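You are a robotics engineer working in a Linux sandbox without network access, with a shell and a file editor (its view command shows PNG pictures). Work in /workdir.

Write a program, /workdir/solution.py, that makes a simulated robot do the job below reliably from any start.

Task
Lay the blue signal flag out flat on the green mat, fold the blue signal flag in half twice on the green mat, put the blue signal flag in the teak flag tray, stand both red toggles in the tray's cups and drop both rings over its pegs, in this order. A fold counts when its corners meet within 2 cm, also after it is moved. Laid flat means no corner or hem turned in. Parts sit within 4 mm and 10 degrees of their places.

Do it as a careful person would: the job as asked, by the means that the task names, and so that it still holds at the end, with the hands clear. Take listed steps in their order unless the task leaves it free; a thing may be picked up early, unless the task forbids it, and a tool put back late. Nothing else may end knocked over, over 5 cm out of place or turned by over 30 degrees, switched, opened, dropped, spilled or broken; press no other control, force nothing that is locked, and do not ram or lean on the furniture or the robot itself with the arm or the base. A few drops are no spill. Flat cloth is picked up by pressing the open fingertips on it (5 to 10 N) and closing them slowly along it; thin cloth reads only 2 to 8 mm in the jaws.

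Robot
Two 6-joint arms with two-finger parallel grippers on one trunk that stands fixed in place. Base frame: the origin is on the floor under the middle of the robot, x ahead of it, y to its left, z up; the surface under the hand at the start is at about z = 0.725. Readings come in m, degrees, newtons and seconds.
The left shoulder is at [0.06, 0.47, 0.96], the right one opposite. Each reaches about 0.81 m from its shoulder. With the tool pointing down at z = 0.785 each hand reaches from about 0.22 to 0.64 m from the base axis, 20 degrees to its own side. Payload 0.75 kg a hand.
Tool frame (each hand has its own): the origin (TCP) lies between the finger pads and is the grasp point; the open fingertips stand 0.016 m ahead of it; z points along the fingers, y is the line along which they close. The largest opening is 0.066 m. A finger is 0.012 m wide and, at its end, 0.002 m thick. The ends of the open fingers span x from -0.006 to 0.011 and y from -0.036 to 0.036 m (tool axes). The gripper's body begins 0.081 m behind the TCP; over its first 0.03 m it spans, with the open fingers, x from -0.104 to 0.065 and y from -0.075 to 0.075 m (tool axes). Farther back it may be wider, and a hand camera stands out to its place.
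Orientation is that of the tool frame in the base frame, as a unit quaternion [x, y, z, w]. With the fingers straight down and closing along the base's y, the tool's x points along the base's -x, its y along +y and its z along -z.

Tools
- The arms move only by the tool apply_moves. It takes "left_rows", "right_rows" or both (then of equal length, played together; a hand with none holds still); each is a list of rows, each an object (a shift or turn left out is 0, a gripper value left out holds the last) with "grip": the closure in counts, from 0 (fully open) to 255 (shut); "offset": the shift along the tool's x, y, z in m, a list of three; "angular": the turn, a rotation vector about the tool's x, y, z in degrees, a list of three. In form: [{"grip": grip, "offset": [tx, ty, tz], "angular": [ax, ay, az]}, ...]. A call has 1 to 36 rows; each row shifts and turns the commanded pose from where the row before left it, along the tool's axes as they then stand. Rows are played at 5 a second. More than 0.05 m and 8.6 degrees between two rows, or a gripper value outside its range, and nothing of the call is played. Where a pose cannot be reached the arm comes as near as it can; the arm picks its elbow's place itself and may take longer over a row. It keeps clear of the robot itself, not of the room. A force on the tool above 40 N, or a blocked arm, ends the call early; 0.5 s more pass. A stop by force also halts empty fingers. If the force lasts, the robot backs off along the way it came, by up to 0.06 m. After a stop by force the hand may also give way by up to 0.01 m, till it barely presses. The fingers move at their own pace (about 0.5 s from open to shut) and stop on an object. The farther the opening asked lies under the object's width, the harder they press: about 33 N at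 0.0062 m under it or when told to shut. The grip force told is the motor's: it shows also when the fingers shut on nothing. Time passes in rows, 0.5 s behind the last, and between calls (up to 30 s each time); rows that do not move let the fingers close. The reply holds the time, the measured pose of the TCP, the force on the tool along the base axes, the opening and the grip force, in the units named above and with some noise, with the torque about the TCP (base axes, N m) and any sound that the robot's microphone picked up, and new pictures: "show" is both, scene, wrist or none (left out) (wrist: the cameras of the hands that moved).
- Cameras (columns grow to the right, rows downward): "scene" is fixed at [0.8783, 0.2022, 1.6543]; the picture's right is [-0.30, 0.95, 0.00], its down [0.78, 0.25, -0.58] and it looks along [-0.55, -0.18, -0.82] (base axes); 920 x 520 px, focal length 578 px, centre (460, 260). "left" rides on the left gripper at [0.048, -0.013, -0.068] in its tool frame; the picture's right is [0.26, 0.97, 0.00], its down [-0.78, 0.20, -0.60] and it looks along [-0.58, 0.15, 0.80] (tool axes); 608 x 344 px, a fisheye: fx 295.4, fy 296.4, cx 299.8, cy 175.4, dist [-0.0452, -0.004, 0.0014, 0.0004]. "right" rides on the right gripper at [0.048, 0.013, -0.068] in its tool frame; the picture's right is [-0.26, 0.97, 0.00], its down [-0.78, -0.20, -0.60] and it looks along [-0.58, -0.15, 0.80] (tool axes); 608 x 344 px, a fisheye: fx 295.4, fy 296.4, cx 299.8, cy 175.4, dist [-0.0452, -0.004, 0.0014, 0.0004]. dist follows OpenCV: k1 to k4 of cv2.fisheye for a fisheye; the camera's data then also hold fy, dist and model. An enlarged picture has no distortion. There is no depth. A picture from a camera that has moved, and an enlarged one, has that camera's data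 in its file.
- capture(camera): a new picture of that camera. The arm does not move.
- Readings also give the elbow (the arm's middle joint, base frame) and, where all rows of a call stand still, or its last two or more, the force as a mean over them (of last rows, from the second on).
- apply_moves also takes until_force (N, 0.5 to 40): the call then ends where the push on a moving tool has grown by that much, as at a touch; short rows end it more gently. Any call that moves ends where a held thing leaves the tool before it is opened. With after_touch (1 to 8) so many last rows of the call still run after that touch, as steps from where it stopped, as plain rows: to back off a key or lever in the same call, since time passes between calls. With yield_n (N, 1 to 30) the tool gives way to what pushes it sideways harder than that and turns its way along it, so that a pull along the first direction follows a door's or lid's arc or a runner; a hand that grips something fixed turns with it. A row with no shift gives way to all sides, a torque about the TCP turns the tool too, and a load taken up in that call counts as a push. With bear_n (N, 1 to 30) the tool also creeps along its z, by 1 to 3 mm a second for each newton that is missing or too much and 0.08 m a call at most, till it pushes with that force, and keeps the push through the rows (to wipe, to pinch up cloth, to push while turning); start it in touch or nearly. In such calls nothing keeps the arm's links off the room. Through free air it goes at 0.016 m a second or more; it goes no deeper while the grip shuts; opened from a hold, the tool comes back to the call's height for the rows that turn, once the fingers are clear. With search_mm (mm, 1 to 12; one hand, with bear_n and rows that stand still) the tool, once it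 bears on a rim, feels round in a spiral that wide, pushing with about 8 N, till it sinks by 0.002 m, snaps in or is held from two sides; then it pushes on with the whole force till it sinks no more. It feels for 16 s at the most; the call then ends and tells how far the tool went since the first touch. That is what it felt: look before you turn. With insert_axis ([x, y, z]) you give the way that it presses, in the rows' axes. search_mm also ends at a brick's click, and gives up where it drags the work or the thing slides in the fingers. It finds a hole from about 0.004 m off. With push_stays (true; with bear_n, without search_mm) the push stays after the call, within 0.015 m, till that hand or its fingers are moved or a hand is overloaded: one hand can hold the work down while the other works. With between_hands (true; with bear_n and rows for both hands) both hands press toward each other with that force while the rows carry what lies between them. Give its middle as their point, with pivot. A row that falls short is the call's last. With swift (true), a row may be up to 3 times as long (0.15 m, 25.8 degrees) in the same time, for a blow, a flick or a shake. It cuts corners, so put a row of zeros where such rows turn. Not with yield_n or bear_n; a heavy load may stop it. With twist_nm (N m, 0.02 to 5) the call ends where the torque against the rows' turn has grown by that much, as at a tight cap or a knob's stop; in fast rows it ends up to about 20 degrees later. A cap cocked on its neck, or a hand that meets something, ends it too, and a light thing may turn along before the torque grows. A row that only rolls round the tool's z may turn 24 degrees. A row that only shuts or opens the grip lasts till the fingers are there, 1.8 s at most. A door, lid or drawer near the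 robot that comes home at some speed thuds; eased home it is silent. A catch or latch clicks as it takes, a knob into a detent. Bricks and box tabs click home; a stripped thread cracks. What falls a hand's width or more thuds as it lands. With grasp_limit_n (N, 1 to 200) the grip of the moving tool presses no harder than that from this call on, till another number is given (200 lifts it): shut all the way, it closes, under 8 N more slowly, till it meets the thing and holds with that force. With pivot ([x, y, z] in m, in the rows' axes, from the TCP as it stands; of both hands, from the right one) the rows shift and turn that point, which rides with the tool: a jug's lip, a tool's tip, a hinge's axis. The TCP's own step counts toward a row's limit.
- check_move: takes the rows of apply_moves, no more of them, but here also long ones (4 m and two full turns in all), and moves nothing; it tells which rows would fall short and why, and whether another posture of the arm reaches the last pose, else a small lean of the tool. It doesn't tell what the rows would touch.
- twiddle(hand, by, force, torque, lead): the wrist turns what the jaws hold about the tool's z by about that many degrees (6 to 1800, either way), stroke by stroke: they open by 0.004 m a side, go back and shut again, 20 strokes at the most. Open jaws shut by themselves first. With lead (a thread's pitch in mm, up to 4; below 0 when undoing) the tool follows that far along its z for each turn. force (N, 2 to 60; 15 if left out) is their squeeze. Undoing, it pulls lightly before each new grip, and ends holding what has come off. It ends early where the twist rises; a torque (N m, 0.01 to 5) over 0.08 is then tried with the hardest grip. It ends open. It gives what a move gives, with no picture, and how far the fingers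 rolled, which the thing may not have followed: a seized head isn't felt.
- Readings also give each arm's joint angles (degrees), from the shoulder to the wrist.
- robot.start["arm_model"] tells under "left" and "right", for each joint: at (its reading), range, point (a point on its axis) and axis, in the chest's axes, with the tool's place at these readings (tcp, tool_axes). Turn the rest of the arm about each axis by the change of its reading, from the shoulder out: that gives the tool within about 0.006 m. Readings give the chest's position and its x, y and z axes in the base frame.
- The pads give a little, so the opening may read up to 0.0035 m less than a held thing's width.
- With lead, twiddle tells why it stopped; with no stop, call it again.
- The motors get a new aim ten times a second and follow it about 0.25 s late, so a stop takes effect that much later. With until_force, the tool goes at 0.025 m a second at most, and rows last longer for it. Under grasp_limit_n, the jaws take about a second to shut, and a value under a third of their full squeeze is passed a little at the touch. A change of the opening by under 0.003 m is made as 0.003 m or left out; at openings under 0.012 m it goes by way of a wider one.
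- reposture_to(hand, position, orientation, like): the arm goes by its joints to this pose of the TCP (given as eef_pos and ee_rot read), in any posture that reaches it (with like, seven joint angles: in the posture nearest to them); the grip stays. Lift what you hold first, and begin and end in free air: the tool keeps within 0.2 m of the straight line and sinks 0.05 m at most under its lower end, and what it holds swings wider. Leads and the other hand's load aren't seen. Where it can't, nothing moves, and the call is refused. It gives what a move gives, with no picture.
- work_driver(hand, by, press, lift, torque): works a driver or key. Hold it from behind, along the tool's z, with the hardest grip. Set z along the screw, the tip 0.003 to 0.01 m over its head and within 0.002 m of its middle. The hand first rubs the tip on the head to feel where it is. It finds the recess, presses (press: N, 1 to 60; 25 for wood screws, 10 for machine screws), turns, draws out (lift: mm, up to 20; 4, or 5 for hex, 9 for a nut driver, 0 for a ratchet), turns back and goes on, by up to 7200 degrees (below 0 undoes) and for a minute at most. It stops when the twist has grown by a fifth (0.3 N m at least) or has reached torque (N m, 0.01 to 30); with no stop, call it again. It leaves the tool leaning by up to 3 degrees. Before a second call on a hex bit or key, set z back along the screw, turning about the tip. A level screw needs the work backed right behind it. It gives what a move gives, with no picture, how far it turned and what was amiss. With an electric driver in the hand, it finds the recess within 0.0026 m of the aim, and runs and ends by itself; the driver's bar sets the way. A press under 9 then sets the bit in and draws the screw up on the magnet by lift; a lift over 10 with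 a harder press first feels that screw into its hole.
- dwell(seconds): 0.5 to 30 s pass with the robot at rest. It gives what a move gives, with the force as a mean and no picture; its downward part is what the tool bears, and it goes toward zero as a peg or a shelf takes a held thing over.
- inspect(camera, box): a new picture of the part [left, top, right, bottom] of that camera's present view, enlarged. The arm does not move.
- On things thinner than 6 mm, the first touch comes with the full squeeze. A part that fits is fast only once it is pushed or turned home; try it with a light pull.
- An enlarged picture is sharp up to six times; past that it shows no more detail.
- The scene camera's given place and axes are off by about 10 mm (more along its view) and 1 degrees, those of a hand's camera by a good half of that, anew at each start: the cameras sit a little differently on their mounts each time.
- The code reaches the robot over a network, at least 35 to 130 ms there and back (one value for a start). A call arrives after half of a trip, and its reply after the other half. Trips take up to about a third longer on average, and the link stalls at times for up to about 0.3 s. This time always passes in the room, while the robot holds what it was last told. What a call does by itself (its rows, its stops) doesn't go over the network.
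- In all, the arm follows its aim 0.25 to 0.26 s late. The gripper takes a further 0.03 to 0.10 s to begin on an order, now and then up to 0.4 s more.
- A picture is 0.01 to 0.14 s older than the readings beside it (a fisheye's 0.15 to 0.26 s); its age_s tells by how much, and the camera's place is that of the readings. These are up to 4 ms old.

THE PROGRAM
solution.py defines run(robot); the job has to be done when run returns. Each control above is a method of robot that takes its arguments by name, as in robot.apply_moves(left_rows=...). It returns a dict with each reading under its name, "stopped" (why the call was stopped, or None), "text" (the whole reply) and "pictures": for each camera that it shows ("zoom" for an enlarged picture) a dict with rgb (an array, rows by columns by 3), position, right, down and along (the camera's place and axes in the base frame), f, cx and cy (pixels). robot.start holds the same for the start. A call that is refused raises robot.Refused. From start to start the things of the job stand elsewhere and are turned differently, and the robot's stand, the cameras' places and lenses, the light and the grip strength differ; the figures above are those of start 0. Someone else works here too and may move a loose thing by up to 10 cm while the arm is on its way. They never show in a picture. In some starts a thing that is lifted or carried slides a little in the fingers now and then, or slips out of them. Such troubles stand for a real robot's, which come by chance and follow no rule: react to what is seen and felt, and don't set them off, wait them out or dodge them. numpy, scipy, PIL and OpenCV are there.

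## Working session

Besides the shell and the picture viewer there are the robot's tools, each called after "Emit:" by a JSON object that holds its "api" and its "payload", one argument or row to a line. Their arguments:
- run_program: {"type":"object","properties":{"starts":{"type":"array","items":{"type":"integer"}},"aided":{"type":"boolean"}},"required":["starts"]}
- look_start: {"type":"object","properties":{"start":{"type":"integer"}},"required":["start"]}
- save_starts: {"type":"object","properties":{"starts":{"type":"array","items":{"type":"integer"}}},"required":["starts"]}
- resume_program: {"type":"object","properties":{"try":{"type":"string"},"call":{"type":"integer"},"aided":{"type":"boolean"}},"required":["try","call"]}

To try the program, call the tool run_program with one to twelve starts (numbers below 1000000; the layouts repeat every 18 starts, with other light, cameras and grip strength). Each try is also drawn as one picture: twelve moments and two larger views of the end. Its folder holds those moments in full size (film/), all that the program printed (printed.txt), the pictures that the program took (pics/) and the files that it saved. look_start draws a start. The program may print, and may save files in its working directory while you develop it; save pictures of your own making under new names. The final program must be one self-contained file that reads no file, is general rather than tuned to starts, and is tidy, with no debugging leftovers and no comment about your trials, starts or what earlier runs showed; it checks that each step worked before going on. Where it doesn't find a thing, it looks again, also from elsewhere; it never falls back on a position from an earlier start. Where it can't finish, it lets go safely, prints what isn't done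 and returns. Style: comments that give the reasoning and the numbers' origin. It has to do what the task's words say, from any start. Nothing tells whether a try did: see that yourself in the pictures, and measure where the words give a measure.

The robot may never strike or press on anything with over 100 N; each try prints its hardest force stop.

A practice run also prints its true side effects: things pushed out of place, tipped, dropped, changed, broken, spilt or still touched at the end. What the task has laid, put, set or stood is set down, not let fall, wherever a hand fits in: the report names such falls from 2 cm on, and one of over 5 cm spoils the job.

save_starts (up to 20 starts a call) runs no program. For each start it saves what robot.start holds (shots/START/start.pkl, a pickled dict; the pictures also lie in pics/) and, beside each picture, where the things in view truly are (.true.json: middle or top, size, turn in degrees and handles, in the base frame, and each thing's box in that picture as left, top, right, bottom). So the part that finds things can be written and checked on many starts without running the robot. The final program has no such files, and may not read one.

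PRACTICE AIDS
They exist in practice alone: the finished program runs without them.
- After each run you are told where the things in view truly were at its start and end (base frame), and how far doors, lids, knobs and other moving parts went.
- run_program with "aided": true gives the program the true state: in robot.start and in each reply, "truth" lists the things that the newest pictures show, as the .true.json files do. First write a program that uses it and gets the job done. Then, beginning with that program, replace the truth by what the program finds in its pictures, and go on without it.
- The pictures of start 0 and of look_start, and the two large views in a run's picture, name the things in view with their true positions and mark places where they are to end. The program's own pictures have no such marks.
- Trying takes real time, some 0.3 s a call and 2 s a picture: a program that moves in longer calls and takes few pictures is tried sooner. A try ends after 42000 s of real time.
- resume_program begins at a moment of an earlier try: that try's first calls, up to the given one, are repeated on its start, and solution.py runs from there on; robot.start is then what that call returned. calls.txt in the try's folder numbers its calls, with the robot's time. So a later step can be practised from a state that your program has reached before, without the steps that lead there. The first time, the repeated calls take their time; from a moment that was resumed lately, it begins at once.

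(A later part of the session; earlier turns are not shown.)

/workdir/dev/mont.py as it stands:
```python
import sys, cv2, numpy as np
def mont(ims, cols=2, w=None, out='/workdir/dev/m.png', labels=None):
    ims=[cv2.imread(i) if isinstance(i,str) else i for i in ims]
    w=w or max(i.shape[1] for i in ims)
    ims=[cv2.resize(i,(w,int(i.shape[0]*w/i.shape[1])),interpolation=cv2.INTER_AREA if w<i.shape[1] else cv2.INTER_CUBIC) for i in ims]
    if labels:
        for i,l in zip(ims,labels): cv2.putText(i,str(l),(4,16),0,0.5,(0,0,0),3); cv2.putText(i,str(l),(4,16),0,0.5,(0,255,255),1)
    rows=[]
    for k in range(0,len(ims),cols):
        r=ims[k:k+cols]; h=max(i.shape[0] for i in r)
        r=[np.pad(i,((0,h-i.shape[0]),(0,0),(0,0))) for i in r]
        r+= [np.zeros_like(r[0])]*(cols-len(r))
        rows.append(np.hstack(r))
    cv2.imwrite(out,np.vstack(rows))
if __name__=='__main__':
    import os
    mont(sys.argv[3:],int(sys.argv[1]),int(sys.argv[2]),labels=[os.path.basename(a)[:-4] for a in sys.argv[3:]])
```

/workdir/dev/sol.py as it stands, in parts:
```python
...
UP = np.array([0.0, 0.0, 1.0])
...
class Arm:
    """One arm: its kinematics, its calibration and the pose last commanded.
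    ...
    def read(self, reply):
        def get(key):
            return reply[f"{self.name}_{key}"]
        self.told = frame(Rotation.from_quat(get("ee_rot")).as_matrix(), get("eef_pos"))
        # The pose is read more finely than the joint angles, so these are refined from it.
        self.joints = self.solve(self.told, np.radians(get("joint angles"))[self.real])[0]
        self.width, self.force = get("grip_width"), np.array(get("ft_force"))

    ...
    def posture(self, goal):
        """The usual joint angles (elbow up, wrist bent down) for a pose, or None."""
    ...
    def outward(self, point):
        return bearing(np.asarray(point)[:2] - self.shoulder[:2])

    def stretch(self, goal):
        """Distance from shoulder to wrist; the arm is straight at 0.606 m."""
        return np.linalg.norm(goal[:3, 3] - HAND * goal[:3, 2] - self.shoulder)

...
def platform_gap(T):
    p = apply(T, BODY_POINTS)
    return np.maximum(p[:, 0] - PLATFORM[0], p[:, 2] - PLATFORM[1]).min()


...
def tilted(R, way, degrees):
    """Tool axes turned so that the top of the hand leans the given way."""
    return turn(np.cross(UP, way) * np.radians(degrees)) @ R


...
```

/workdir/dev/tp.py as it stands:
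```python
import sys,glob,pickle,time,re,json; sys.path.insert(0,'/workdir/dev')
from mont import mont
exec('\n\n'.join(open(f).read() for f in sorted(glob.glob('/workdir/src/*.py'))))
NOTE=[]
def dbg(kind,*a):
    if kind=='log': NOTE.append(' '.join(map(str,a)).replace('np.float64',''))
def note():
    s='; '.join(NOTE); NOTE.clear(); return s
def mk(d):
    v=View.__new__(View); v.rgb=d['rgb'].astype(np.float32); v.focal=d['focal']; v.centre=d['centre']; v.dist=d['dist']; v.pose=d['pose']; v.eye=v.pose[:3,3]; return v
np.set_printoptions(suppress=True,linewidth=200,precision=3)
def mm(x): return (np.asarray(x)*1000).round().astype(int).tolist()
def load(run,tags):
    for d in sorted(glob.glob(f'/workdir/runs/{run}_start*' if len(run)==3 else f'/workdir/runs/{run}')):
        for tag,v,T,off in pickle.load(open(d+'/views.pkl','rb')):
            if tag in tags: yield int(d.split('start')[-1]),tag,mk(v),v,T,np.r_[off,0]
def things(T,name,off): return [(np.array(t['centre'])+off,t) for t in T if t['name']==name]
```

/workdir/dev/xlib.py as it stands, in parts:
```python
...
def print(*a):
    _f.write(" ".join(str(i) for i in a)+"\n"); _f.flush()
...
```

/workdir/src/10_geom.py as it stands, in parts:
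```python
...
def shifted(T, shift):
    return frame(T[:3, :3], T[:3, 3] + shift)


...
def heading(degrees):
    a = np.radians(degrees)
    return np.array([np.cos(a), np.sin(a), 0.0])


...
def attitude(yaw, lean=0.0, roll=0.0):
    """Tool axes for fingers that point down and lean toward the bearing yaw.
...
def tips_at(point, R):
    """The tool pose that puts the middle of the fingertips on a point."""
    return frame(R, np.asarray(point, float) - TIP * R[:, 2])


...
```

```bash
cd /workdir; for s in 236 246; do echo == $s; grep -n -A200 'STOWED' runs/047_start$s/log.txt | cut -c1-190 | tail -60; done
```

```text
== 236
124-   G down     t280 l off [0.8 0.  2. ] rot 0.3 F [-1.3  0.7  1.2] 
125-   toggle fit [0.32, 0.32, 0.32]
126-   P lookz t288 toggle [311, 1, 23] tilt 0 err [ 0.9 -1.3  0.9] toggle tilt 0
127-   toggle fit [0.33, 0.33]
128-   P hoverz t291 toggle [311, 1, 23] tilt 0 err [ 0.8 -1.2  1. ] toggle tilt 0
129-   G grasp    t294 r off [0.3 1.4 0.9] rot 0.6 F [-3.1 -5.3  1.1] 
130-   A shut     t295 r [313.2   5.6  31.5] w16.8 F [-0.8 -1.6  3.5] 
131-   toggle fit [0.3, 0.29]
132-   P heldz t298 toggle [390, -289, 64] tilt 2 err [ 1.6 -1.2 -0.8] toggle tilt 2
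133-   A carried  t298 r [ 395.4 -290.2   75.5] w16.8 F [ 4.1  3.6 -0.7] 
134-   cup fit [0.4, 0.4, 0.4]
135-   socket off [-3, 3, 1] held [5, -1, 27] 2
136-   G mouth    t302 r off [ 0.2 -1.5  1.7] rot 0.3 F [1.  0.2 2.1] 
137-   G mouth    t305 r off [ 2.  -0.   2.2] rot 0.4 F [-3.3 -2.   0.3] 
138-   G mouth    t308 r off [-0.7 -0.7  1.3] rot 0.1 F [ 0.2 -0.1  0.9] 
139-   G in       t309 r off [-0.6  0.2 -3.3] rot 0.3 F [-3.3 -2.5  1.4] 
140-   G in       t310 r off [ 0.1 -0.8 -7.2] rot 0.3 F [0.3 1.3 2.1] 
141-   G seat     t311 r off [ -0.3  -1.2 -13.4] rot 0.4 F [0.9 0.9 2. ] 
142-   V tray t315 [453, -410] -16.4 err [1, -1] 0.6
143-   toggle fit [0.37, 0.37]
144-   P seatz t317 toggle [349, -342, 35] tilt 0 err [1.  0.3 2.5] toggle tilt 0
145-   toggle fit [0.37, 0.37]
146-   P seatz t317 toggle [365, -284, 37] tilt 3 err [-0.1 -0.1  5.4] toggle tilt 0
147-   V tray t319 [453, -410] -16.3 err [1, -1] 0.7
148-   ring fit [0.09, 0.09]
149-   P seatz t321 NONE 
150-   ring fit [0.08, 0.08]
151-   P seatz t321 NONE 
152-   ring fit [0.3, 0.3, 0.3]
153-   P lookz t325 ring [287, 364, 12] tilt 1 err [-3.2 -1.1  0. ] d ring tilt 0
154-   ring fit [0.36, 0.36]
155-   P hoverz t328 ring [286, 364, 13] tilt 1 err [-3.4 -1.2  0.7] d ring tilt 0
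156-   G grasp    t330 l off [ 0.1  0.8 -0.5] rot 0.5 F [ 1.8 -1.3  2.7] 
157-   A shut     t332 l [288.4 364.3   8.5] w28.8 F [ 3.  -0.7 10.9] 
158-   ring fit [0.32, 0.32]
159-   P heldz t336 ring [310, 3, 20] tilt 1 err [ 2.1 -1.4  1.2] d ring tilt 0
160-   A carried  t336 l [310.2   3.   16.7] w28.8 F [-3.6  6.1  2.1] 
161-   G down     t338 l off [0.6 1.3 1. ] rot 0.3 F [-2.8  6.9  1.3] 
162-   ring fit [0.32, 0.32, 0.32]
163-   P lookz t346 ring [310, 3, 2] tilt 0 err [ 1.6 -1.3 -1.1] d ring tilt 0
164-   ring fit [0.35, 0.35]
165-   P hoverz t349 ring [310, 2, 2] tilt 1 err [ 1.5 -1.9 -0.8] d ring tilt 0
166-   G grasp    t352 r off [-0.4  0.3  0. ] rot 0.2 F [-2.3 -6.2  2.6] 
167-   A shut     t354 r [312.5   4.4  -0.9] w28.1 F [-2.6 -6.1  0.9] 
168-   ring fit [0.39, 0.39]
169-   P heldz t357 ring [334, -467, 65] tilt 3 err [1.3 0.5 0.6] d ring tilt 3
170-   A carried  t357 r [ 337.1 -467.1   60.9] w28.1 F [ 3.6  0.7 -1.4] 
171-   peg fit [0.29, 0.29, 0.29]
172-   socket off [-4, 6, 2] held [3, 0, 12] 1
173-   G mouth    t361 r off [ 0.2 -0.1  1.5] rot 0.1 F [-3.2  0.2  1.4] 
174-   G in       t362 r off [ 1.3  0.2 -3.1] rot 0.2 F [-1.   0.1  1.8] 
175-   G in       t363 r off [-1.5 -0.4 -7.6] rot 0.3 F [1.5 0.1 2.8] 
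176-   G seat     t364 r off [ -2.2  -0.9 -21.5] rot 0.5 F [2.1 0.8 2.2] 
177-   V tray t368 [453, -409] -16.5 err [2, 0] 0.5
178-   ring fit [0.3, 0.3]
179-   P seatz t370 ring [310, -462, 14] tilt 1 err [ 1.4 -0.7  1.2] d ring tilt 0
180-   ring fit [0.11, 0.08]
181-   P seatz t370 NONE 
182-   ring fit [0.24, 0.24, 0.22]
183-   P lookz t374 ring [254, 421, 12] tilt 8 err [-7.8 -1.8  9.5] d ring tilt 0
== 246
61:Q STOWED  t172 MAX 24 H 18 at [481,-300] [[8,0,9],[-4,8,17],[2,2,7],[-6,-10,26]] top 0.768 w66.0 w65.5 
62-   V tray t175 [402, -333] -2.2 err [1, 0] 0.8
63-   toggle fit [0.28, 0.24]
64-   P seatz t177 NONE 
65-   toggle fit [0.32, 0.24]
66-   P seatz t177 NONE 
67-   toggle fit [0.35, 0.35, 0.35]
68-   P lookz t180 toggle [323, 375, 32] tilt 0 err [-1.2 -0.4  1.1] toggle tilt 0
69-   toggle fit [0.33, 0.33]
70-   P hoverz t182 toggle [322, 375, 32] tilt 0 err [-1.3 -0.7  1.4] toggle tilt 0
71-   G grasp    t185 l off [-1.5  0.7 -1.5] rot 0.4 F [-0.5  0.8  1.7] 
72-   A shut     t187 l [322.8 374.8  38.3] w16.4 F [ 0.8 -0.3  4.1] 
73-   toggle fit [0.35, 0.35]
74-   P heldz t190 toggle [313, 9, 38] tilt 2 err [ 0.4 -1.  -0.2] toggle tilt 2
75-   A carried  t190 l [313.1   9.2  43.8] w16.4 F [-2.9  7.3  1.7] 
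76-   G down     t193 l off [-0.7  0.3 -0.4] rot 0.4 F [ 0.  -0.9  1.7] 
77-   toggle fit [0.33, 0.33, 0.33]
78-   P lookz t200 toggle [309, 0, 23] tilt 0 err [ 0.3 -1.1  1.2] toggle tilt 0
79-   toggle fit [0.33, 0.33]
80-   P hoverz t203 toggle [309, 0, 23] tilt 0 err [ 0.7 -0.9  1. ] toggle tilt 0
81-   G grasp    t206 r off [ 1.3 -0.3  0.1] rot 0.5 F [0.9 0.8 1.4] 
82-   A shut     t207 r [312.1   1.2  28.8] w16.6 F [-0.5 -0.6  5.6] 
83-   toggle fit [0.34, 0.34]
84-   P heldz t210 toggle [305, -294, 69] tilt 3 err [ 3.9 -0.7  1. ] toggle tilt 3
85-   A carried  t210 r [ 307.2 -294.6   74.8] w16.6 F [ 4.1  3.5 -0.9] 
86-   cup fit [0.36, 0.35, 0.35]
87-   socket off [0, 2, 2] held [3, 0, 22] 1
88-   G mouth    t214 r off [ 0.2 -0.3  1.7] rot 0.6 F [0.1 0.8 3. ] 
89-   G in       t215 r off [ 0.5  0.4 -3.2] rot 0.3 F [1.2 0.5 2.9] 
90-   G in       t216 r off [ 0.9  0.4 -7. ] rot 0.5 F [0.2 0.9 2.2] 
91-   G seat     t216 r off [  0.8   0.3 -13.6] rot 0.4 F [-1.2 -1.5  6.8] 
92-   V tray t221 [402, -332] -2.2 err [1, 0] 0.8
93-   toggle fit [0.37, 0.37]
94-   P seatz t223 toggle [288, -292, 35] tilt 1 err [ 3.4 -0.8  3. ] toggle tilt 0
95-   toggle fit [0.32, 0.27]
96-   P seatz t223 NONE 
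97-   toggle fit [0.32, 0.32, 0.32]
98-   P lookz t227 toggle [255, 501, 24] tilt 0 err [-2.1  0.1  1.9] toggle tilt 0
```

```bash
cd /workdir; python3 - <<'E'
import json
for L in range(18):
    T=json.load(open(f'shots/{L}/pics/000_scene.true.json'))['things']
    s=''
    for t in T:
        if t['name'] in('flag toggle','halyard ring'): s+=f" {t['name'][-6:].strip()[:4]}{[round(x*1000) for x in t['centre']]}t{t.get('tilt')}"
        elif 'board' in t['name']: s+=f" B{[round(x*1000) for x in t.get('centre',t.get('top'))]} {t.get('yaw')}"
    print(L,s.replace(', ',','))
E
```

```text
0  togg[268,445,747]t0 d ri[282,400,735]t32 togg[329,341,756]t0 d ri[374,336,737]t0 B[314,325,733] -98.0
1  togg[302,320,734]t90 d ri[382,382,728]t0 togg[498,300,734]t90 d ri[351,215,737]t0 B[394,277,733] -94.0
2  togg[272,475,747]t0 d ri[261,421,728]t0 togg[381,326,756]t0 d ri[289,363,737]t0 B[350,385,733] -90.0
3  togg[297,310,734]t90 d ri[353,386,728]t0 togg[429,309,756]t0 d ri[327,241,737]t0 B[389,270,733] -91.0
4  togg[364,338,756]t0 d ri[373,386,728]t0 togg[330,276,756]t0 d ri[310,213,737]t0 B[345,278,733] -84.0
5  togg[276,396,747]t0 d ri[334,378,728]t0 togg[368,281,756]t0 d ri[416,356,734]t26 B[350,285,733] -90.0
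6  togg[255,336,734]t90 d ri[384,367,728]t0 togg[446,286,734]t90 d ri[390,223,737]t0 B[350,285,733] -90.0
7  togg[323,516,747]t0 d ri[268,481,728]t0 togg[355,326,756]t0 d ri[403,383,737]t0 B[352,358,733] -88.0
8  togg[340,346,756]t0 d ri[254,368,728]t0 togg[360,224,756]t0 d ri[286,218,735]t31 B[350,285,733] -90.0
9  togg[254,485,747]t0 d ri[353,441,737]t0 togg[252,315,734]t90 d ri[341,323,737]t0 B[343,381,733] -84.0
10  togg[379,378,747]t0 d ri[304,405,728]t0 togg[424,211,756]t0 d ri[333,211,744]t0 B[354,251,733] -73.0
11  togg[313,499,747]t0 d ri[260,478,728]t0 togg[401,323,756]t0 d ri[280,316,734]t27 B[351,381,733] -91.0
12  togg[259,498,747]t0 d ri[362,527,728]t0 togg[326,372,756]t0 d ri[320,439,737]t0 B[350,435,733] -90.0
13  togg[373,409,747]t0 d ri[310,328,737]t0 togg[427,256,756]t0 d ri[422,305,737]t0 B[370,270,733] -95.0
14  togg[437,360,747]t0 d ri[351,316,728]t0 togg[305,219,734]t90 d ri[390,246,741]t18 B[400,235,733] -90.0
15  togg[372,427,734]t90 d ri[298,356,734]t29 togg[401,374,734]t90 d ri[425,238,735]t32 B[350,285,733] -90.0
16  togg[323,539,747]t0 d ri[299,465,742]t23 togg[326,340,734]t90 d ri[318,403,744]t0 B[350,435,733] -90.0
17  togg[313,401,747]t0 d ri[371,386,728]t0 togg[406,215,756]t0 d ri[361,285,737]t0 B[348,259,733] -79.0
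```

```bash
cd /workdir; cat > /tmp/t1.py <<'E'
exec(open('/workdir/dev/tp.py').read())
s0=pickle.load(open('/workdir/shots/0/start.pkl','rb'))
arm=Arm('left',s0)
print(np.degrees(arm.limits))
for p in ([0.261,0.421,0.725],[0.255,0.5,0.755],[0.254,0.368,0.725],[0.26,0.478,0.725],[0.24,0.47,0.725],[0.22,0.47,0.725]):
    print(p)
    for lean in (0,-5,-10,-15,-20):
        row=[]
        for turned in range(-120,121,20):
            R=tilted(attitude(arm.outward(p)+turned),heading(arm.outward(p)),-lean)
            T=tips_at(p,R)
            row.append(('P' if platform_gap(T)>0.012 else 'p')+('R' if arm.posture(T) is not None else 'r')+('R' if arm.posture(shifted(T,UP*0.05)) is not None else 'r')+('R' if arm.posture(shifted(T,UP*0.09)) is not None else 'r'))
        print('  ',lean,round(arm.stretch(T),3),' '.join(row))
E
python3 /tmp/t1.py; cat runs/047_start236/log.txt | tail -3; cat runs/047_start246/printed.txt; ls runs/047_start246 | head -80 | tr '\n' ' '
```

```text
[[-175.  175.]
 [-104.   70.]
 [   2.  178.]
 [-175.  175.]
 [-105.  126.]
 [-175.  175.]]
[0.261, 0.421, 0.725]
   0 0.208 pRRR pRRR pRRR pRRR pRRR PRRR PRRR PRRR PRRR pRRR pRRR pRRR pRRR
   -5 0.227 pRRR pRRR pRRR pRRR pRRR PRRR PRRR PRRR PRRR PRRR pRRR pRRR pRRR
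   -10 0.245 pRRR PRRR PRRR PRRR PRRR PRRR PRRR PRRR PRRR PRRR PRRR PRRR PRRR
   -15 0.264 PRRR PRRR PRRR PRRR PRRR PRRR PRRR PRRR PRRR PRRR PRRR PRRR PRRR
   -20 0.283 PRRR PRRR PRRR PRRR PRRR PRRR PRRR PRRR PRRR PRRR PRRR PRRR PRRR
[0.255, 0.5, 0.755]
   0 0.198 pRRR pRRR pRRR pRRR pRRR pRRR pRRR pRRR pRRR pRRR pRRR pRRR pRRR
   -5 0.216 PRRR PRRR PRRR PRRR PRRR PRRR PRRR PRRR PRRR PRRR PRRR PRRR PRRR
   -10 0.235 PRRR PRRR PRRR PRRR PRRR PRRR PRRR PRRR PRRR PRRR PRRR PRRR PRRR
   -15 0.253 PRRR PRRR PRRR PRRR PRRR PRRR PRRR PRRR PRRR PRRR PRRR PRRR PRRR
   -20 0.271 PRRR PRRR PRRR PRRR PRRR PRRR PRRR PRRR PRRR PRRR PRRR PRRR PRRR
[0.254, 0.368, 0.725]
   0 0.22 pRRR pRRR pRRR pRRR pRRR pRRR pRRR pRRR pRRR pRRR pRRR pRRR pRRR
   -5 0.239 pRRR pRRR pRRR pRRR pRRR pRRR PRRR PRRR PRRR PRRR pRRR pRRR pRRR
   -10 0.258 pRRR pRRR pRRR pRRR pRRR PRRR PRRR PRRR PRRR PRRR pRRR pRRR pRRR
   -15 0.276 PRRR PRRR PRRR PRRR PRRR PRRR PRRR PRRR PRRR PRRR PRRR PRRR PRRR
   -20 0.295 PRRR PRRR PRRR PRRR PRRR PRRR PRRR PRRR PRRR PRRR PRRR PRRR PRRR
[0.26, 0.478, 0.725]
   0 0.201 pRRR pRRR pRRR pRRR pRRR PRRR PRRR pRRR pRRR pRRR pRRR pRRR pRRR
   -5 0.22 pRRR pRRR pRRR pRRR PRRR PRRR PRRR PRRR PRRR pRRR pRRR pRRR pRRR
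   -10 0.239 PRRR PRRR PRRR PRRR PRRR PRRR PRRR PRRR PRRR PRRR PRRR PRRR PRRR
   -15 0.258 PRRR PRRR PRRR PRRR PRRR PRRR PRRR PRRR PRRR PRRR PRRR PRRR PRRR
   -20 0.276 PRRR PRRR PRRR PRRR PRRR PRRR PRRR PRRR PRRR PRRR PRRR PRRR PRRR
[0.24, 0.47, 0.725]
   0 0.181 pRRR pRRR pRRR pRRR pRRR pRRR pRRR pRRR pRRR pRRR pRRR pRRR pRRR
   -5 0.2 pRRR pRRR pRRR pRRR pRRR pRRR pRRR pRRR pRRR pRRR pRRR pRRR pRRR
   -10 0.219 pRRR pRRR pRRR pRRR pRRR pRRR PRRR pRRR pRRR pRRR pRRR pRRR pRRR
   -15 0.237 pRRR pRRR pRRR pRRR PRRR PRRR PRRR PRRR PRRR pRRR pRRR pRRR pRRR
   -20 0.256 PRRR PRRR PRRR PRRR PRRR PRRR PRRR PRRR PRRR PRRR PRRR PRRR PRRR
[0.22, 0.47, 0.725]
   0 0.161 pRRR pRRR pRRR pRRR pRRR pRRR pRRR pRRR pRRR pRRR pRRR pRRR pRRR
   -5 0.18 pRRR pRRR pRRR pRRR pRRR pRRR pRRR pRRR pRRR pRRR pRRR pRRR pRRR
   -10 0.199 pRRR pRRR pRRR pRRR pRRR pRRR pRRR pRRR pRRR pRRR pRRR pRRR pRRR
   -15 0.218 pRRR pRRR pRRR pRRR pRRR pRRR pRRR pRRR pRRR pRRR pRRR pRRR pRRR
   -20 0.236 pRRR pRRR pRRR pRRR pRRR pRRR pRRR pRRR pRRR pRRR pRRR pRRR pRRR
   P seatz t370 NONE 
   ring fit [0.24, 0.24, 0.22]
   P lookz t374 ring [254, 421, 12] tilt 8 err [-7.8 -1.8  9.5] d ring tilt 0
Stopped: a toggle lies out of reach.
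Not done: stand the toggles in the cups; drop the rings over the pegs; slide the tray back to its place.
cal.pkl calls.txt film film.png log.txt pics printed.txt s01_trayr.jpg s02_trayr.jpg s03_trayr.jpg s04_sidesl.jpg s05_sidesr.jpg s06_sidesl.jpg s07_sidesr.jpg s08_layersl.jpg s09_layersr.jpg s10_bundler.jpg s11_tipsl.jpg s12_tipsl.jpg s13_tipsl.jpg s14_tipsl.jpg s15_trayr.jpg s16_bundler.jpg s17_trayr.jpg s18_bundler.jpg s19_tipsr.jpg s20_tipsr.jpg s21_trayr.jpg s22_seatzr.jpg s23_seatzr.jpg s24_zones.jpg s25_zones.jpg s26_lookl.jpg s27_lookzl.jpg s28_hoverzl.jpg s29_heldzl.jpg s30_lookr.jpg s31_lookzr.jpg s32_hoverzr.jpg s33_heldzr.jpg s34_socketzr.jpg s35_trayr.jpg s36_seatzr.jpg s37_seatzr.jpg s38_zones.jpg s39_zones.jpg s40_lookl.jpg s41_lookzl.jpg solution.py views.pkl 
```

View /workdir/shots/12/pics/000_scene.png

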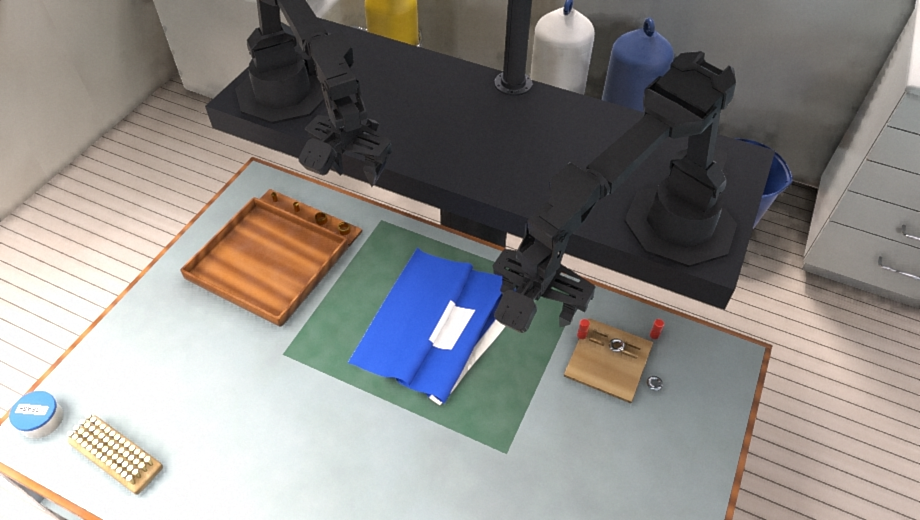

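```bash
cd /workdir; s=239; grep -A300 'STOWED' runs/047_start$s/log.txt | grep -v ' fit \[' | cut -c1-150 | head -120
```

```text
Q STOWED  t163 MAX 20 H 19 at [478,-374] [[-1,3,18],[5,-3,15],[8,-2,15],[-11,2,21]] top 0.762 w65.9 w65.9 
   V tray t166 [390, -421] 4.2 err [-3, 0] 0.2
   P seatz t168 NONE 
   P seatz t168 NONE 
   P lookz t171 toggle [373, 282, 31] tilt 0 err [ 0.8  0.4 -0.4] toggle tilt 0
   P hoverz t174 toggle [373, 282, 31] tilt 0 err [0.5 0.6 0.3] toggle tilt 0
   G grasp    t177 l off [ 0.6  0.5 -0.8] rot 0.2 F [ 0.9 -0.4  2.4] 
   A shut     t179 l [375.6 281.5  37. ] w16.6 F [ 2.1 -1.4  6.4] 
   P heldz t181 toggle [307, 7, 41] tilt 1 err [-0.   0.5 -1.1] toggle tilt 1
   A carried  t181 l [308.2   4.3  46.5] w16.6 F [-3.3  5.2  1.1] 
   G down     t184 l off [0.3 2.4 0.3] rot 0.5 F [0.3 0.  1.1] 
   P lookz t192 toggle [309, 3, 24] tilt 0 err [-0.6 -0.3  1.9] toggle tilt 0
   P hoverz t194 toggle [308, 3, 24] tilt 0 err [-0.8 -0.   1.8] toggle tilt 0
   G grasp    t197 r off [-1.2  1.6  1. ] rot 0.5 F [-2.7 -5.9  1.2] 
   A shut     t199 r [309.5   9.   32.2] w16.6 F [1.8 2.4 6.6] 
   P heldz t202 toggle [290, -389, 69] tilt 0 err [ 0.4 -0.3  1.6] toggle tilt 1
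   A carried  t202 r [ 294.1 -388.7   77.4] w16.6 F [ 3.7  1.5 -1.6] 
   socket off [1, 3, 1] held [5, 0, 25] 1
   G mouth    t206 r off [ 0.6 -0.9  1.1] rot 0.2 F [1.8 0.4 2.7] 
   G in       t207 r off [-0.9  0.9 -3.1] rot 0.3 F [-0.1 -0.6  1.8] 
   G in       t208 r off [-0.6 -0.6 -6. ] rot 0.4 F [-0.3  0.2  3. ] 
   G seat     t208 r off [ -0.4  -0.4 -11.6] rot 0.4 F [ 1.9 -0.4  2.8] 
   V tray t213 [390, -422] 3.8 err [-3, -2] -0.2
   P seatz t214 toggle [273, -394, 35] tilt 1 err [0.6 0.2 3.1] toggle tilt 0
   P seatz t214 NONE 
   P lookz t218 toggle [281, 397, 22] tilt 0 err [0.7 0.9 0.3] toggle tilt 0
   P hoverz t220 toggle [281, 397, 23] tilt 0 err [0.5 0.8 1. ] toggle tilt 0
   G grasp    t223 l off [-3.  -0.2 -0.8] rot 0.8 F [-2.5  0.4  2. ] 
   A shut     t226 l [282.  395.7  28.8] w16.6 F [-2.1 -0.5 -0.1] 
   P heldz t229 toggle [313, 4, 37] tilt 2 err [ 0.4  1.  -0.6] toggle tilt 2
   A carried  t229 l [311.8   5.   43.8] w16.6 F [-4.3  7.   0.4] 
   G down     t231 l off [0.8 1.6 1.5] rot 0.4 F [-0.2 -2.5  1.1] 
   P lookz t239 toggle [311, 2, 24] tilt 0 err [-0.7 -0.5  2. ] toggle tilt 0
   P hoverz t242 toggle [311, 2, 24] tilt 0 err [-0.7 -0.3  1.7] toggle tilt 0
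   G grasp    t245 r off [-0.3 -0.9 -1.2] rot 0.3 F [-0.6 -1.4  2. ] 
   A shut     t246 r [310.8   4.   28.4] w16.6 F [-1.7 -3.   3.6] 
   P heldz t249 toggle [291, -329, 67] tilt 1 err [ 2.  -0.5 -1.2] toggle tilt 1
   A carried  t249 r [ 291.4 -329.1   74.4] w16.6 F [ 5.3  3.2 -2. ] 
   socket off [0, 3, 1] held [0, 0, 24] 2
   G mouth    t254 r off [ 0.4 -1.   1.5] rot 0.4 F [0.  0.7 3. ] 
   G in       t254 r off [ 0.4  0.1 -3.6] rot 0.5 F [1.3 1.  2.6] 
   G in       t255 r off [ 0.6  1.  -7.2] rot 0.5 F [-3.  -3.6  2.9] 
   G seat     t256 r off [  2.2   1.9 -12.3] rot 0.8 F [-0.2  0.7  2.5] 
   V tray t260 [409, -412] 93.5 err [14, 8] 90.5
   P seatz t264 NONE 
   P seatz t264 NONE 
   P lookz t270 toggle [270, -331, 35] tilt 1 err [0.5 0.4 2.8] toggle tilt 0
   P hoverz t273 toggle [270, -331, 37] tilt 4 err [0.8 0.8 5.2] toggle tilt 0
   G grasp    t276 r off [0.7 0.9 0.2] rot 0.3 F [1.3 0.  2.6] 
   A shut     t278 r [ 272.9 -329.5   44.2] w16.6 F [ 1.8 -1.2 10.6] 
   P heldz t281 toggle [381, -505, 61] tilt 2 err [ 0.4 -0.9 -0.1] toggle tilt 2
   A carried  t281 r [ 380.3 -501.5   71.8] w16.6 F [-4.8  0.8  0.2] 
   socket off None held [3, 0, 27] 1
   P heldz t286 toggle [311, -9, 35] tilt 2 err [-0.9  0.2  0.2] toggle tilt 2
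   A carried  t286 r [312.5  -5.5  45.9] w16.6 F [-2.4 -6.4  1.5] 
   G down     t289 r off [-0.6  0.2  1.8] rot 0.4 F [0.6 1.5 1.6] 
   V tray t294 [407, -411] 93.7 err [14, 7] 89.7
   P seatz t298 NONE 
   P seatz t298 NONE 
   P lookz t302 toggle [309, 0, 24] tilt 0 err [-1.1 -0.1  2. ] toggle tilt 0
   P hoverz t305 toggle [309, 0, 23] tilt 0 err [-1.2  0.1  1.4] toggle tilt 0
   G grasp    t308 r off [-0.4 -1.  -2. ] rot 0.3 F [-3.2 -6.1  2.2] 
   A shut     t309 r [312.    2.5  29. ] w16.6 F [-2.2 -2.6  1.6] 
   P heldz t313 toggle [379, -501, 64] tilt 1 err [ 0.4 -0.5 -0.3] toggle tilt 1
   A carried  t313 r [ 378.7 -497.8   70.2] w16.6 F [-4.1  1.1  0. ] 
   socket off None held [4, 0, 22] 0
   P heldz t317 toggle [311, -6, 33] tilt 2 err [-1.3  0.5 -0.4] toggle tilt 2
   A carried  t317 r [312.9  -3.   39.2] w16.6 F [-3.6 -5.6  1.2] 
   G down     t320 r off [2.5 2.6 8.4] rot 1.1 F [-3.4 -6.1  1.2] 
   V tray t326 [407, -411] 93.7 err [15, 8] 89.7
   P seatz t330 NONE 
   P seatz t330 NONE 
   P lookz t334 toggle [328, 31, 9] tilt 88 err [-0.4  0.5 -0.2] toggle tilt 90
   P hoverz t337 toggle [327, 30, 9] tilt 87 err [-1.  -0.   0.3] toggle tilt 90
   G grasp    t340 r off [1.4 3.4 2. ] rot 0.5 F [-3.5 -6.7  2.2] 
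   A shut     t341 r [330.3  38.    6.1] w16.6 F [0.2 0.  5. ] 
   P heldz t345 toggle [312, -2, 35] tilt 87 err [-0.5 -0.7 -0.7] toggle tilt 91
   A carried  t345 r [317.   -7.2  32.7] w16.6 F [0.  0.8 1.4] 
   G down     t348 r off [-1.6 -0.6 -0.2] rot 0.2 F [-0.2  2.2  1. ] 
   P lookz t355 toggle [306, -3, 10] tilt 85 err [-1.1 -0.8  1.4] toggle tilt 90
   P hoverz t360 toggle [307, -3, 9] tilt 87 err [-0.1 -1.   0.4] toggle tilt 90
   G grasp    t363 r off [2.9 3.6 3.7] rot 0.7 F [-4.  -4.1  2.4] 
   P lookz t370 toggle [306, -2, 10] tilt 84 err [-1.2 -0.6  0.8] toggle tilt 90
   P hoverz t375 toggle [307, -3, 10] tilt 87 err [-0.  -1.1  0.5] toggle tilt 90
   G grasp    t378 r off [2.4 1.6 1.5] rot 0.7 F [-2.2 -2.3  2. ] 
   A shut     t380 r [318.7  -8.1   3.6] w16.6 F [0.5 0.5 1. ] 
   P heldz t385 toggle [302, -3, 41] tilt 5 err [-0.7 -0.2  0. ] toggle tilt 4
   A carried  t385 r [299.3   2.1  54.1] w16.6 F [ 4.3  4.3 -3. ] 
   G down     t388 r off [-0.7 -0.4  0.7] rot 0.2 F [1.1 0.3 0.5] 
   P lookz t395 toggle [309, 0, 24] tilt 0 err [-0.5 -0.2  2.2] toggle tilt 0
   P hoverz t398 toggle [309, 0, 24] tilt 0 err [-0.5 -0.2  1.8] toggle tilt 0
   G grasp    t400 r off [0.6 0.8 0.7] rot 0.5 F [-2.4 -4.1  1.7] 
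   A shut     t402 r [311.5   2.9  31.8] w16.6 F [-1.2 -3.6  3.5] 
   P heldz t406 toggle [376, -502, 67] tilt 1 err [ 1.  -1.1  0.5] toggle tilt 1
   A carried  t406 r [ 376.1 -498.4   76.4] w16.6 F [-3.6  1.1  0.5] 
   socket off None held [4, 0, 25] 1
   P heldz t410 toggle [319, -9, 31] tilt 2 err [-0.7 -0.2 -0.4] toggle tilt 2
   A carried  t410 r [320.   -5.4  39.8] w16.6 F [-2.  -6.2  0.4] 
   G down     t413 r off [1.1 1.7 7.3] rot 1.0 F [-3.5 -5.9  1.4] 
   V tray t419 [407, -411] 93.7 err [15, 8] 89.7
   P seatz t423 NONE 
   P seatz t423 NONE 
   P lookz t427 toggle [311, 2, 24] tilt 0 err [-1.2 -0.6  2.4] toggle tilt 0
   P hoverz t429 toggle [311, 2, 24] tilt 0 err [-1.4 -0.6  1.7] toggle tilt 0
   G grasp    t432 r off [ 0.  -0.6 -1. ] rot 0.4 F [-0.5 -1.4  1.4] 
   A shut     t434 r [311.1   2.6  27.4] w16.3 F [-0.6 -1.1  5.6] 
   P heldz t438 toggle [378, -502, 61] tilt 1 err [ 1.1  0.2 -1.4] toggle tilt 2
   A carried  t438 r [ 378.6 -501.9   66.4] w16.3 F [-4.1  1.1 -0.1] 
   socket off None held [0, 0, 22] 1
   P heldz t442 toggle [306, -8, 30] tilt 3 err [ 0.1 -0.1 -1.3] toggle tilt 2
   A carried  t442 r [306.2  -7.7  35.8] w16.3 F [-3.6 -6.5  1.1] 
   G down     t445 r off [1.5 1.  5.6] rot 1.0 F [-3.4 -3.1  0.3] 
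   V tray t451 [407, -411] 93.8 err [15, 8] 89.8
   P seatz t455 NONE 
   P seatz t455 NONE 
   P lookz t458 toggle [312, 2, 24] tilt 0 err [-1.1 -0.2  2.3] toggle tilt 0
   P hoverz t461 toggle [312, 2, 24] tilt 0 err [-1.  -0.3  1.8] toggle tilt 0
   G grasp    t464 r off [-0.3 -0.8  0.5] rot 0.2 F [0.7 1.4 2.9] 
   A shut     t466 r [313.6   3.2  31.2] w16.6 F [-1.7 -1.9  4.2] 
   P heldz t470 toggle [378, -501, 61] tilt 2 err [ 1.1 -1.4  0.3] toggle tilt 2
```

```bash
cd /workdir; s=249; grep -A300 'STOWED' runs/047_start$s/log.txt | cut -c1-150 | grep -A70 -m1 'ring fit' 
```

```text
   ring fit [0.1, 0.07]
   P seatz t332 NONE 
   ring fit [0.11, 0.08]
   P seatz t332 NONE 
   ring fit [0.29, 0.28, 0.23]
   P lookz t336 ring [432, 232, 10] tilt 31 err [ 2.5 -0.3 -0.1] d ring tilt 32
   ring fit [0.04, 0.03]
   P hoverz t340 NONE 
   ring fit [0.28, 0.28, 0.28]
   P lookz t347 ring [456, 143, 4] tilt 1 err [ 1.2 -0.9  1. ] d ring tilt 0
   ring fit [0.32, 0.32]
   P hoverz t349 ring [456, 144, 3] tilt 1 err [1.1 0.1 0.5] d ring tilt 0
   G grasp    t352 l off [-1.5  2.3 -0.2] rot 0.3 F [-1.   0.7  2.5] 
   A shut     t354 l [456.5 145.7  -1. ] w28.6 F [-0.3 -0.1  4.1] 
   ring fit [0.33, 0.33]
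   P heldz t357 ring [316, 2, 24] tilt 1 err [-0.1  0.9 -1.2] d ring tilt 1
   A carried  t357 l [315.3   2.4  19. ] w28.3 F [-2.2  5.1  2.5] 
   G down     t360 l off [ 0.3  1.3 -0.5] rot 0.6 F [ 1.1 -1.2  1. ] 
   ring fit [0.36, 0.35, 0.35]
   P lookz t367 ring [312, 0, 2] tilt 1 err [ 1.2 -0.2 -0.6] d ring tilt 0
   ring fit [0.4, 0.4]
   P hoverz t372 ring [311, 0, 3] tilt 1 err [ 0.8 -0.4 -0.1] d ring tilt 0
   G grasp    t374 r off [ 0.3 -0.3  1.2] rot 0.2 F [1.  1.  1.4] 
   A shut     t376 r [309.7   1.1  -0.7] w28.9 F [-1.1 -0.8  5.1] 
   ring fit [0.39, 0.39]
   P heldz t381 ring [286, -514, 60] tilt 2 err [-3.3  2.1 -0.2] d ring tilt 2
   A carried  t381 r [ 287.1 -514.1   56.6] w28.9 F [-2.2  1.1  0.8] 
   peg fit [0.32, 0.32, 0.32]
   socket off [3, 0, 1] held [1, 0, 13] 1
   G mouth    t386 r off [-3.   0.1  1.9] rot 0.5 F [0.2 0.7 2.7] 
   G in       t386 r off [ 1.7  1.2 -2.8] rot 0.2 F [-3.5 -0.7  2.1] 
   G in       t387 r off [-0.5  0.9 -7. ] rot 0.4 F [0.8 0.8 2.8] 
   G seat     t388 r off [ -2.1   0.6 -21.7] rot 0.9 F [ 0.  -0.9  1.8] 
   V tray t395 [409, -462] -15.5 err [-6, -2] -0.5
   ring fit [0.29, 0.29]
   P seatz t398 ring [271, -514, 14] tilt 3 err [-3.9  1.8  1. ] d ring tilt 0
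   ring fit [0.1, 0.07]
   P seatz t398 NONE 
   ring fit [0.34, 0.34, 0.34]
   P lookz t403 ring [306, 352, 10] tilt 29 err [3.4 1.8 0.7] d ring tilt 29
   ring fit [0.32, 0.32]
   P hoverz t408 ring [306, 353, 10] tilt 30 err [3.6 2.3 1.2] d ring tilt 29
   G grasp    t410 l off [ 1.3  0.4 -0.6] rot 0.3 F [-2.9  1.   2.6] 
   A shut     t412 l [307.7 349.2   7.5] w28.3 F [-2.7  1.5  6.5] 
   ring fit [0.31, 0.31]
   P heldz t416 ring [308, 9, 17] tilt 3 err [-0.3  0.7 -1.6] d ring tilt 4
   A carried  t416 l [309.7   6.9  12.9] w28.3 F [-2.6  5.8  1. ] 
   G down     t419 l off [ 0.8 -3.9  7.2] rot 1.0 F [-0.8  2.8  1.6] 
   ring fit [0.35, 0.35, 0.35]
   P lookz t426 ring [311, -4, 3] tilt 0 err [ 0.6  0.4 -0.3] d ring tilt 0
   ring fit [0.34, 0.34]
   P hoverz t430 ring [311, -4, 3] tilt 1 err [ 0.8  0.  -0.5] d ring tilt 0
   G grasp    t433 r off [1.1 0.6 0.4] rot 0.2 F [-3.1 -5.1  2.1] 
   A shut     t435 r [316.9  -2.8  -0. ] w28.6 F [-0.6 -1.8  1.9] 
   ring fit [0.38, 0.38]
   P heldz t439 ring [296, -522, 60] tilt 3 err [-3.4  1.6 -0.3] d ring tilt 3
   A carried  t439 r [ 301.  -522.6   56.2] w28.6 F [-3.6  1.8  0.6] 
   peg fit [0.4, 0.4, 0.4]
   socket off [-1, 7, 1] held [5, 0, 13] 1
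   G mouth    t443 r off [-1.4  0.1  1.6] rot 0.1 F [ 1.2 -0.6  2.4] 
   G in       t444 r off [ 2.6  0.6 -2.9] rot 0.4 F [-3.   0.1  2. ] 
   G in       t445 r off [ 0.7  0.6 -7. ] rot 0.1 F [0.6 1.2 2.5] 
   G seat     t446 r off [  1.1   0.3 -18.5] rot 0.5 F [-3.7 -1.2 19.7] 
   V tray t450 [407, -459] -15.6 err [-8, 1] -0.6
   ring fit [0.34, 0.34]
   P seatz t452 ring [273, -514, 19] tilt 1 err [-3.4  1.2 -1.4] d ring tilt 0
   ring fit [0.1, 0.08]
   P seatz t452 NONE 
   ring fit [0.1, 0.1, 0.1]
   P lookz t484 NONE 
   ring fit [0.12, 0.11, 0.11]
```

```bash
cd /workdir; for s in 244 245 237 235; do echo == $s; grep -B1 -A22 '^P FOLD1' runs/047_start$s/log.txt | cut -c1-170 | sed -n '2,16p'; done; grep -n . runs/047_start245/calls.txt | sed -n '1,3p'; wc -l runs/047_start245/calls.txt
```

```text
== 244
P FOLD1   t81 L short/in/z [0, 1] [2, 12] R [-14, 7] [0, 0] at [441, 153] [431, -226] 0.42 0.739
   aim2 r [ 4.  -1.4  0.5] 0.8 vs truth y -3 yaw 1.4
     stroke r 0.03 z0.5 F14 w62.8 | 
     stroke r -0.06 z0.2 F18 w59.0 | 
     stroke r -0.05 z0.3 F15 w52.0 | 
     stroke r -0.04 z0.2 F18 w29.5 | 
     stroke r -0.03 z0.1 F18 w2.5 | 
Q pinched t98 MAX 296 H 296 at [450,-30] [[-10,146,2],[2,-150,0],[20,-140,0],[-12,145,12]] top 0.758 w66.0 w2.5 
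   grip r w2.0 20.2
Q FOLD2   t107 MAX 152 H 152 at [421,-8] [[-44,34,16],[-44,34,16],[73,-63,11],[15,-6,13]] top 0.76 w66.0 w14.5 
   folded size [182, 166, 0]
   tips [[14, 1], [76, -61]] spread 87 way 46 near off [62, -57] true [[-44, 34], [-44, 34], [73, -63], [15, -6]]
   squeeze 66 out 46 yaw 49 lean 10
     stroke r -0.11 z1.3 F15 w66.0 | 
   aim r[-1.6  0.2  1.3]
== 245
P FOLD1   t78 L short/in/z [2, 5] [3, 16] R [-7, 4] [0, 0] at [449, 207] [441, -173] 0.45 0.746
   aim2 l [-0.3  1.5 -0.5] 0.4 vs truth y 3 yaw 0.7
     stroke l 0.30 z-0.6 F18 w62.9 | 
     stroke l 0.31 z-0.6 F15 w59.2 | 
     stroke l 0.19 z-0.7 F16 w52.5 | 
     stroke l 0.08 z-0.9 F19 w29.2 | 
     stroke l 0.31 z-0.8 F17 w2.2 | 
Q pinched t95 MAX 311 H 311 at [449,17] [[2,156,4],[-3,-156,0],[5,-152,0],[-3,152,16]] top 0.762 w2.2 w65.9 
   grip l w1.9 19.6
Q FOLD2   t103 MAX 132 H 132 at [404,110] [[-42,43,8],[-56,8,0],[63,-37,1],[34,-12,13]] top 0.766 w14.4 w65.9 
   folded size [162, 166, 0]
   tips [[28, -14], [29, -15], [62, -36]] spread 40 way 52 near off [53, -39] true [[-42, 43], [-56, 8], [64, -37], [33, -12]]
   squeeze 55 out 52 yaw -116 lean 10
     stroke l 0.00 z1.0 F16 w54.8 | 
   aim l[-1.2  1.3  1. ]
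== 237
P FOLD1   t81 L short/in/z [0, 4] [3, 11] R [-1, 3] [0, 0] at [448, 170] [447, -209] 0.47 0.744
   aim2 r [0.3 1.4 1.3] 0.6 vs truth y 2 yaw 1.4
     stroke r -0.01 z0.9 F16 w63.3 | 
     stroke r -0.01 z0.8 F15 w57.7 | 
     stroke r 0.11 z0.8 F17 w50.1 | 
     stroke r -0.12 z1.1 F17 w30.0 | 
     stroke r -0.35 z1.2 F16 w2.2 | 
Q pinched t96 MAX 306 H 306 at [456,-11] [[-8,149,2],[1,-157,0],[19,-137,0],[-10,144,13]] top 0.762 w66.1 w2.2 
   grip r w2.5 17.9
Q FOLD2   t104 MAX 81 H 80 at [436,-19] [[-13,20,6],[-12,17,3],[33,-46,1],[-10,10,14]] top 0.758 w66.1 w14.6 
   folded size [182, 174, 0]
   tips [[-12, 23], [-8, 17], [33, -46]] spread 82 way 40 near off [24, -44] true [[-13, 20], [-12, 17], [33, -46], [-10, 10]]
   squeeze 66 out 40 yaw 39 lean 10
     stroke r 0.10 z2.5 F15 w65.8 | 
   aim r[-0.6 -2.2  2.5]
== 235
P FOLD1   t75 L short/in/z [-7, 5] [3, 11] R [-5, 0] [0, 0] at [441, 172] [444, -206] 0.44 0.745
   aim2 r [-0.2 -0.7  0. ] 0.0 vs truth y 1 yaw 0.5
     stroke r -0.01 z0.0 F15 w63.3 | 
     stroke r -0.12 z-0.1 F18 w57.0 | 
     stroke r -0.01 z-0.1 F17 w50.5 | 
     stroke r -0.01 z-0.1 F18 w29.0 | 
     stroke r -0.01 z0.3 F15 w2.2 | 
Q pinched t90 MAX 283 H 283 at [467,-15] [[-12,142,3],[7,-140,0],[11,-138,0],[-7,136,12]] top 0.762 w65.8 w2.2 
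   grip r w2.0 18.7
Q FOLD2   t98 MAX 25 H 24 at [500,-30] [[1,1,6],[-11,9,7],[6,-8,1],[2,-2,12]] top 0.771 w65.8 w14.7 
   folded size [148, 162, 0]
   tips [[-10, 9], [6, 1], [5, -11]] spread 26 way 33 near off [-7, -23] true [[1, 1], [-11, 9], [6, -8], [2, -2]]
   squeeze 38 out 33 yaw 50 lean 12
     stroke r 0.18 z1.7 F13 w38.5 | 
   aim r[ 0.3 -1.6  1.7]
1:1 1.7 s apply_moves
2:2 3.9 s apply_moves
3:3 7.0 s apply_moves
346 runs/047_start245/calls.txt
```

```bash
cd /workdir; awk '$2>88 && $2<106' runs/047_start245/calls.txt; awk '$2>92 && $2<109' runs/047_start244/calls.txt; ls runs/047_start245/ | head -30 | tr '\n' ' '; python3 dev/mont.py 2 700 runs/047_start245/s*_bundler.jpg runs/047_start244/s*_bundler.jpg 2>&1 | tail -1; python3 dev/mont.py 3 600 $(ls runs/047_start245/s*_bundler.jpg | head -1) $(ls runs/047_start244/s*_bundler.jpg | head -1) $(ls runs/047_start237/s*_bundler.jpg | head -1) $(ls runs/047_start235/s*_bundler.jpg | head -1) $(ls runs/047_start246/s*_bundler.jpg | head -1) $(ls runs/047_start251/s*_bundler.jpg | head -1)
```

```text
56 88.4 s apply_moves
57 89.2 s apply_moves
58 90.5 s apply_moves
59 91.8 s apply_moves
60 93.1 s apply_moves
61 94.6 s apply_moves
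62 95.9 s apply_moves
63 98.7 s apply_moves
64 100.0 s apply_moves
65 101.6 s apply_moves
66 103.0 s apply_moves
58 92.9 s apply_moves
59 94.2 s apply_moves
60 95.5 s apply_moves
61 96.8 s apply_moves
62 98.3 s apply_moves
63 99.7 s apply_moves
64 102.6 s apply_moves
65 103.8 s apply_moves
66 105.4 s apply_moves
67 106.8 s apply_moves
68 108.7 s apply_moves
cal.pkl calls.txt film film.png log.txt pics printed.txt s01_trayr.jpg s02_trayr.jpg s03_sidesl.jpg s04_sidesr.jpg s05_sidesl.jpg s06_sidesr.jpg s07_layersl.jpg s08_layersr.jpg s09_bundler.jpg s10_tipsl.jpg s11_tipsl.jpg s12_tipsl.jpg s13_tipsl.jpg s14_trayr.jpg s15_bundler.jpg s16_trayr.jpg s17_bundler.jpg s18_tipsr.jpg s19_tipsr.jpg s20_tipsr.jpg s21_tipsr.jpg s22_tipsr.jpg s23_tipsr.jpg 
```

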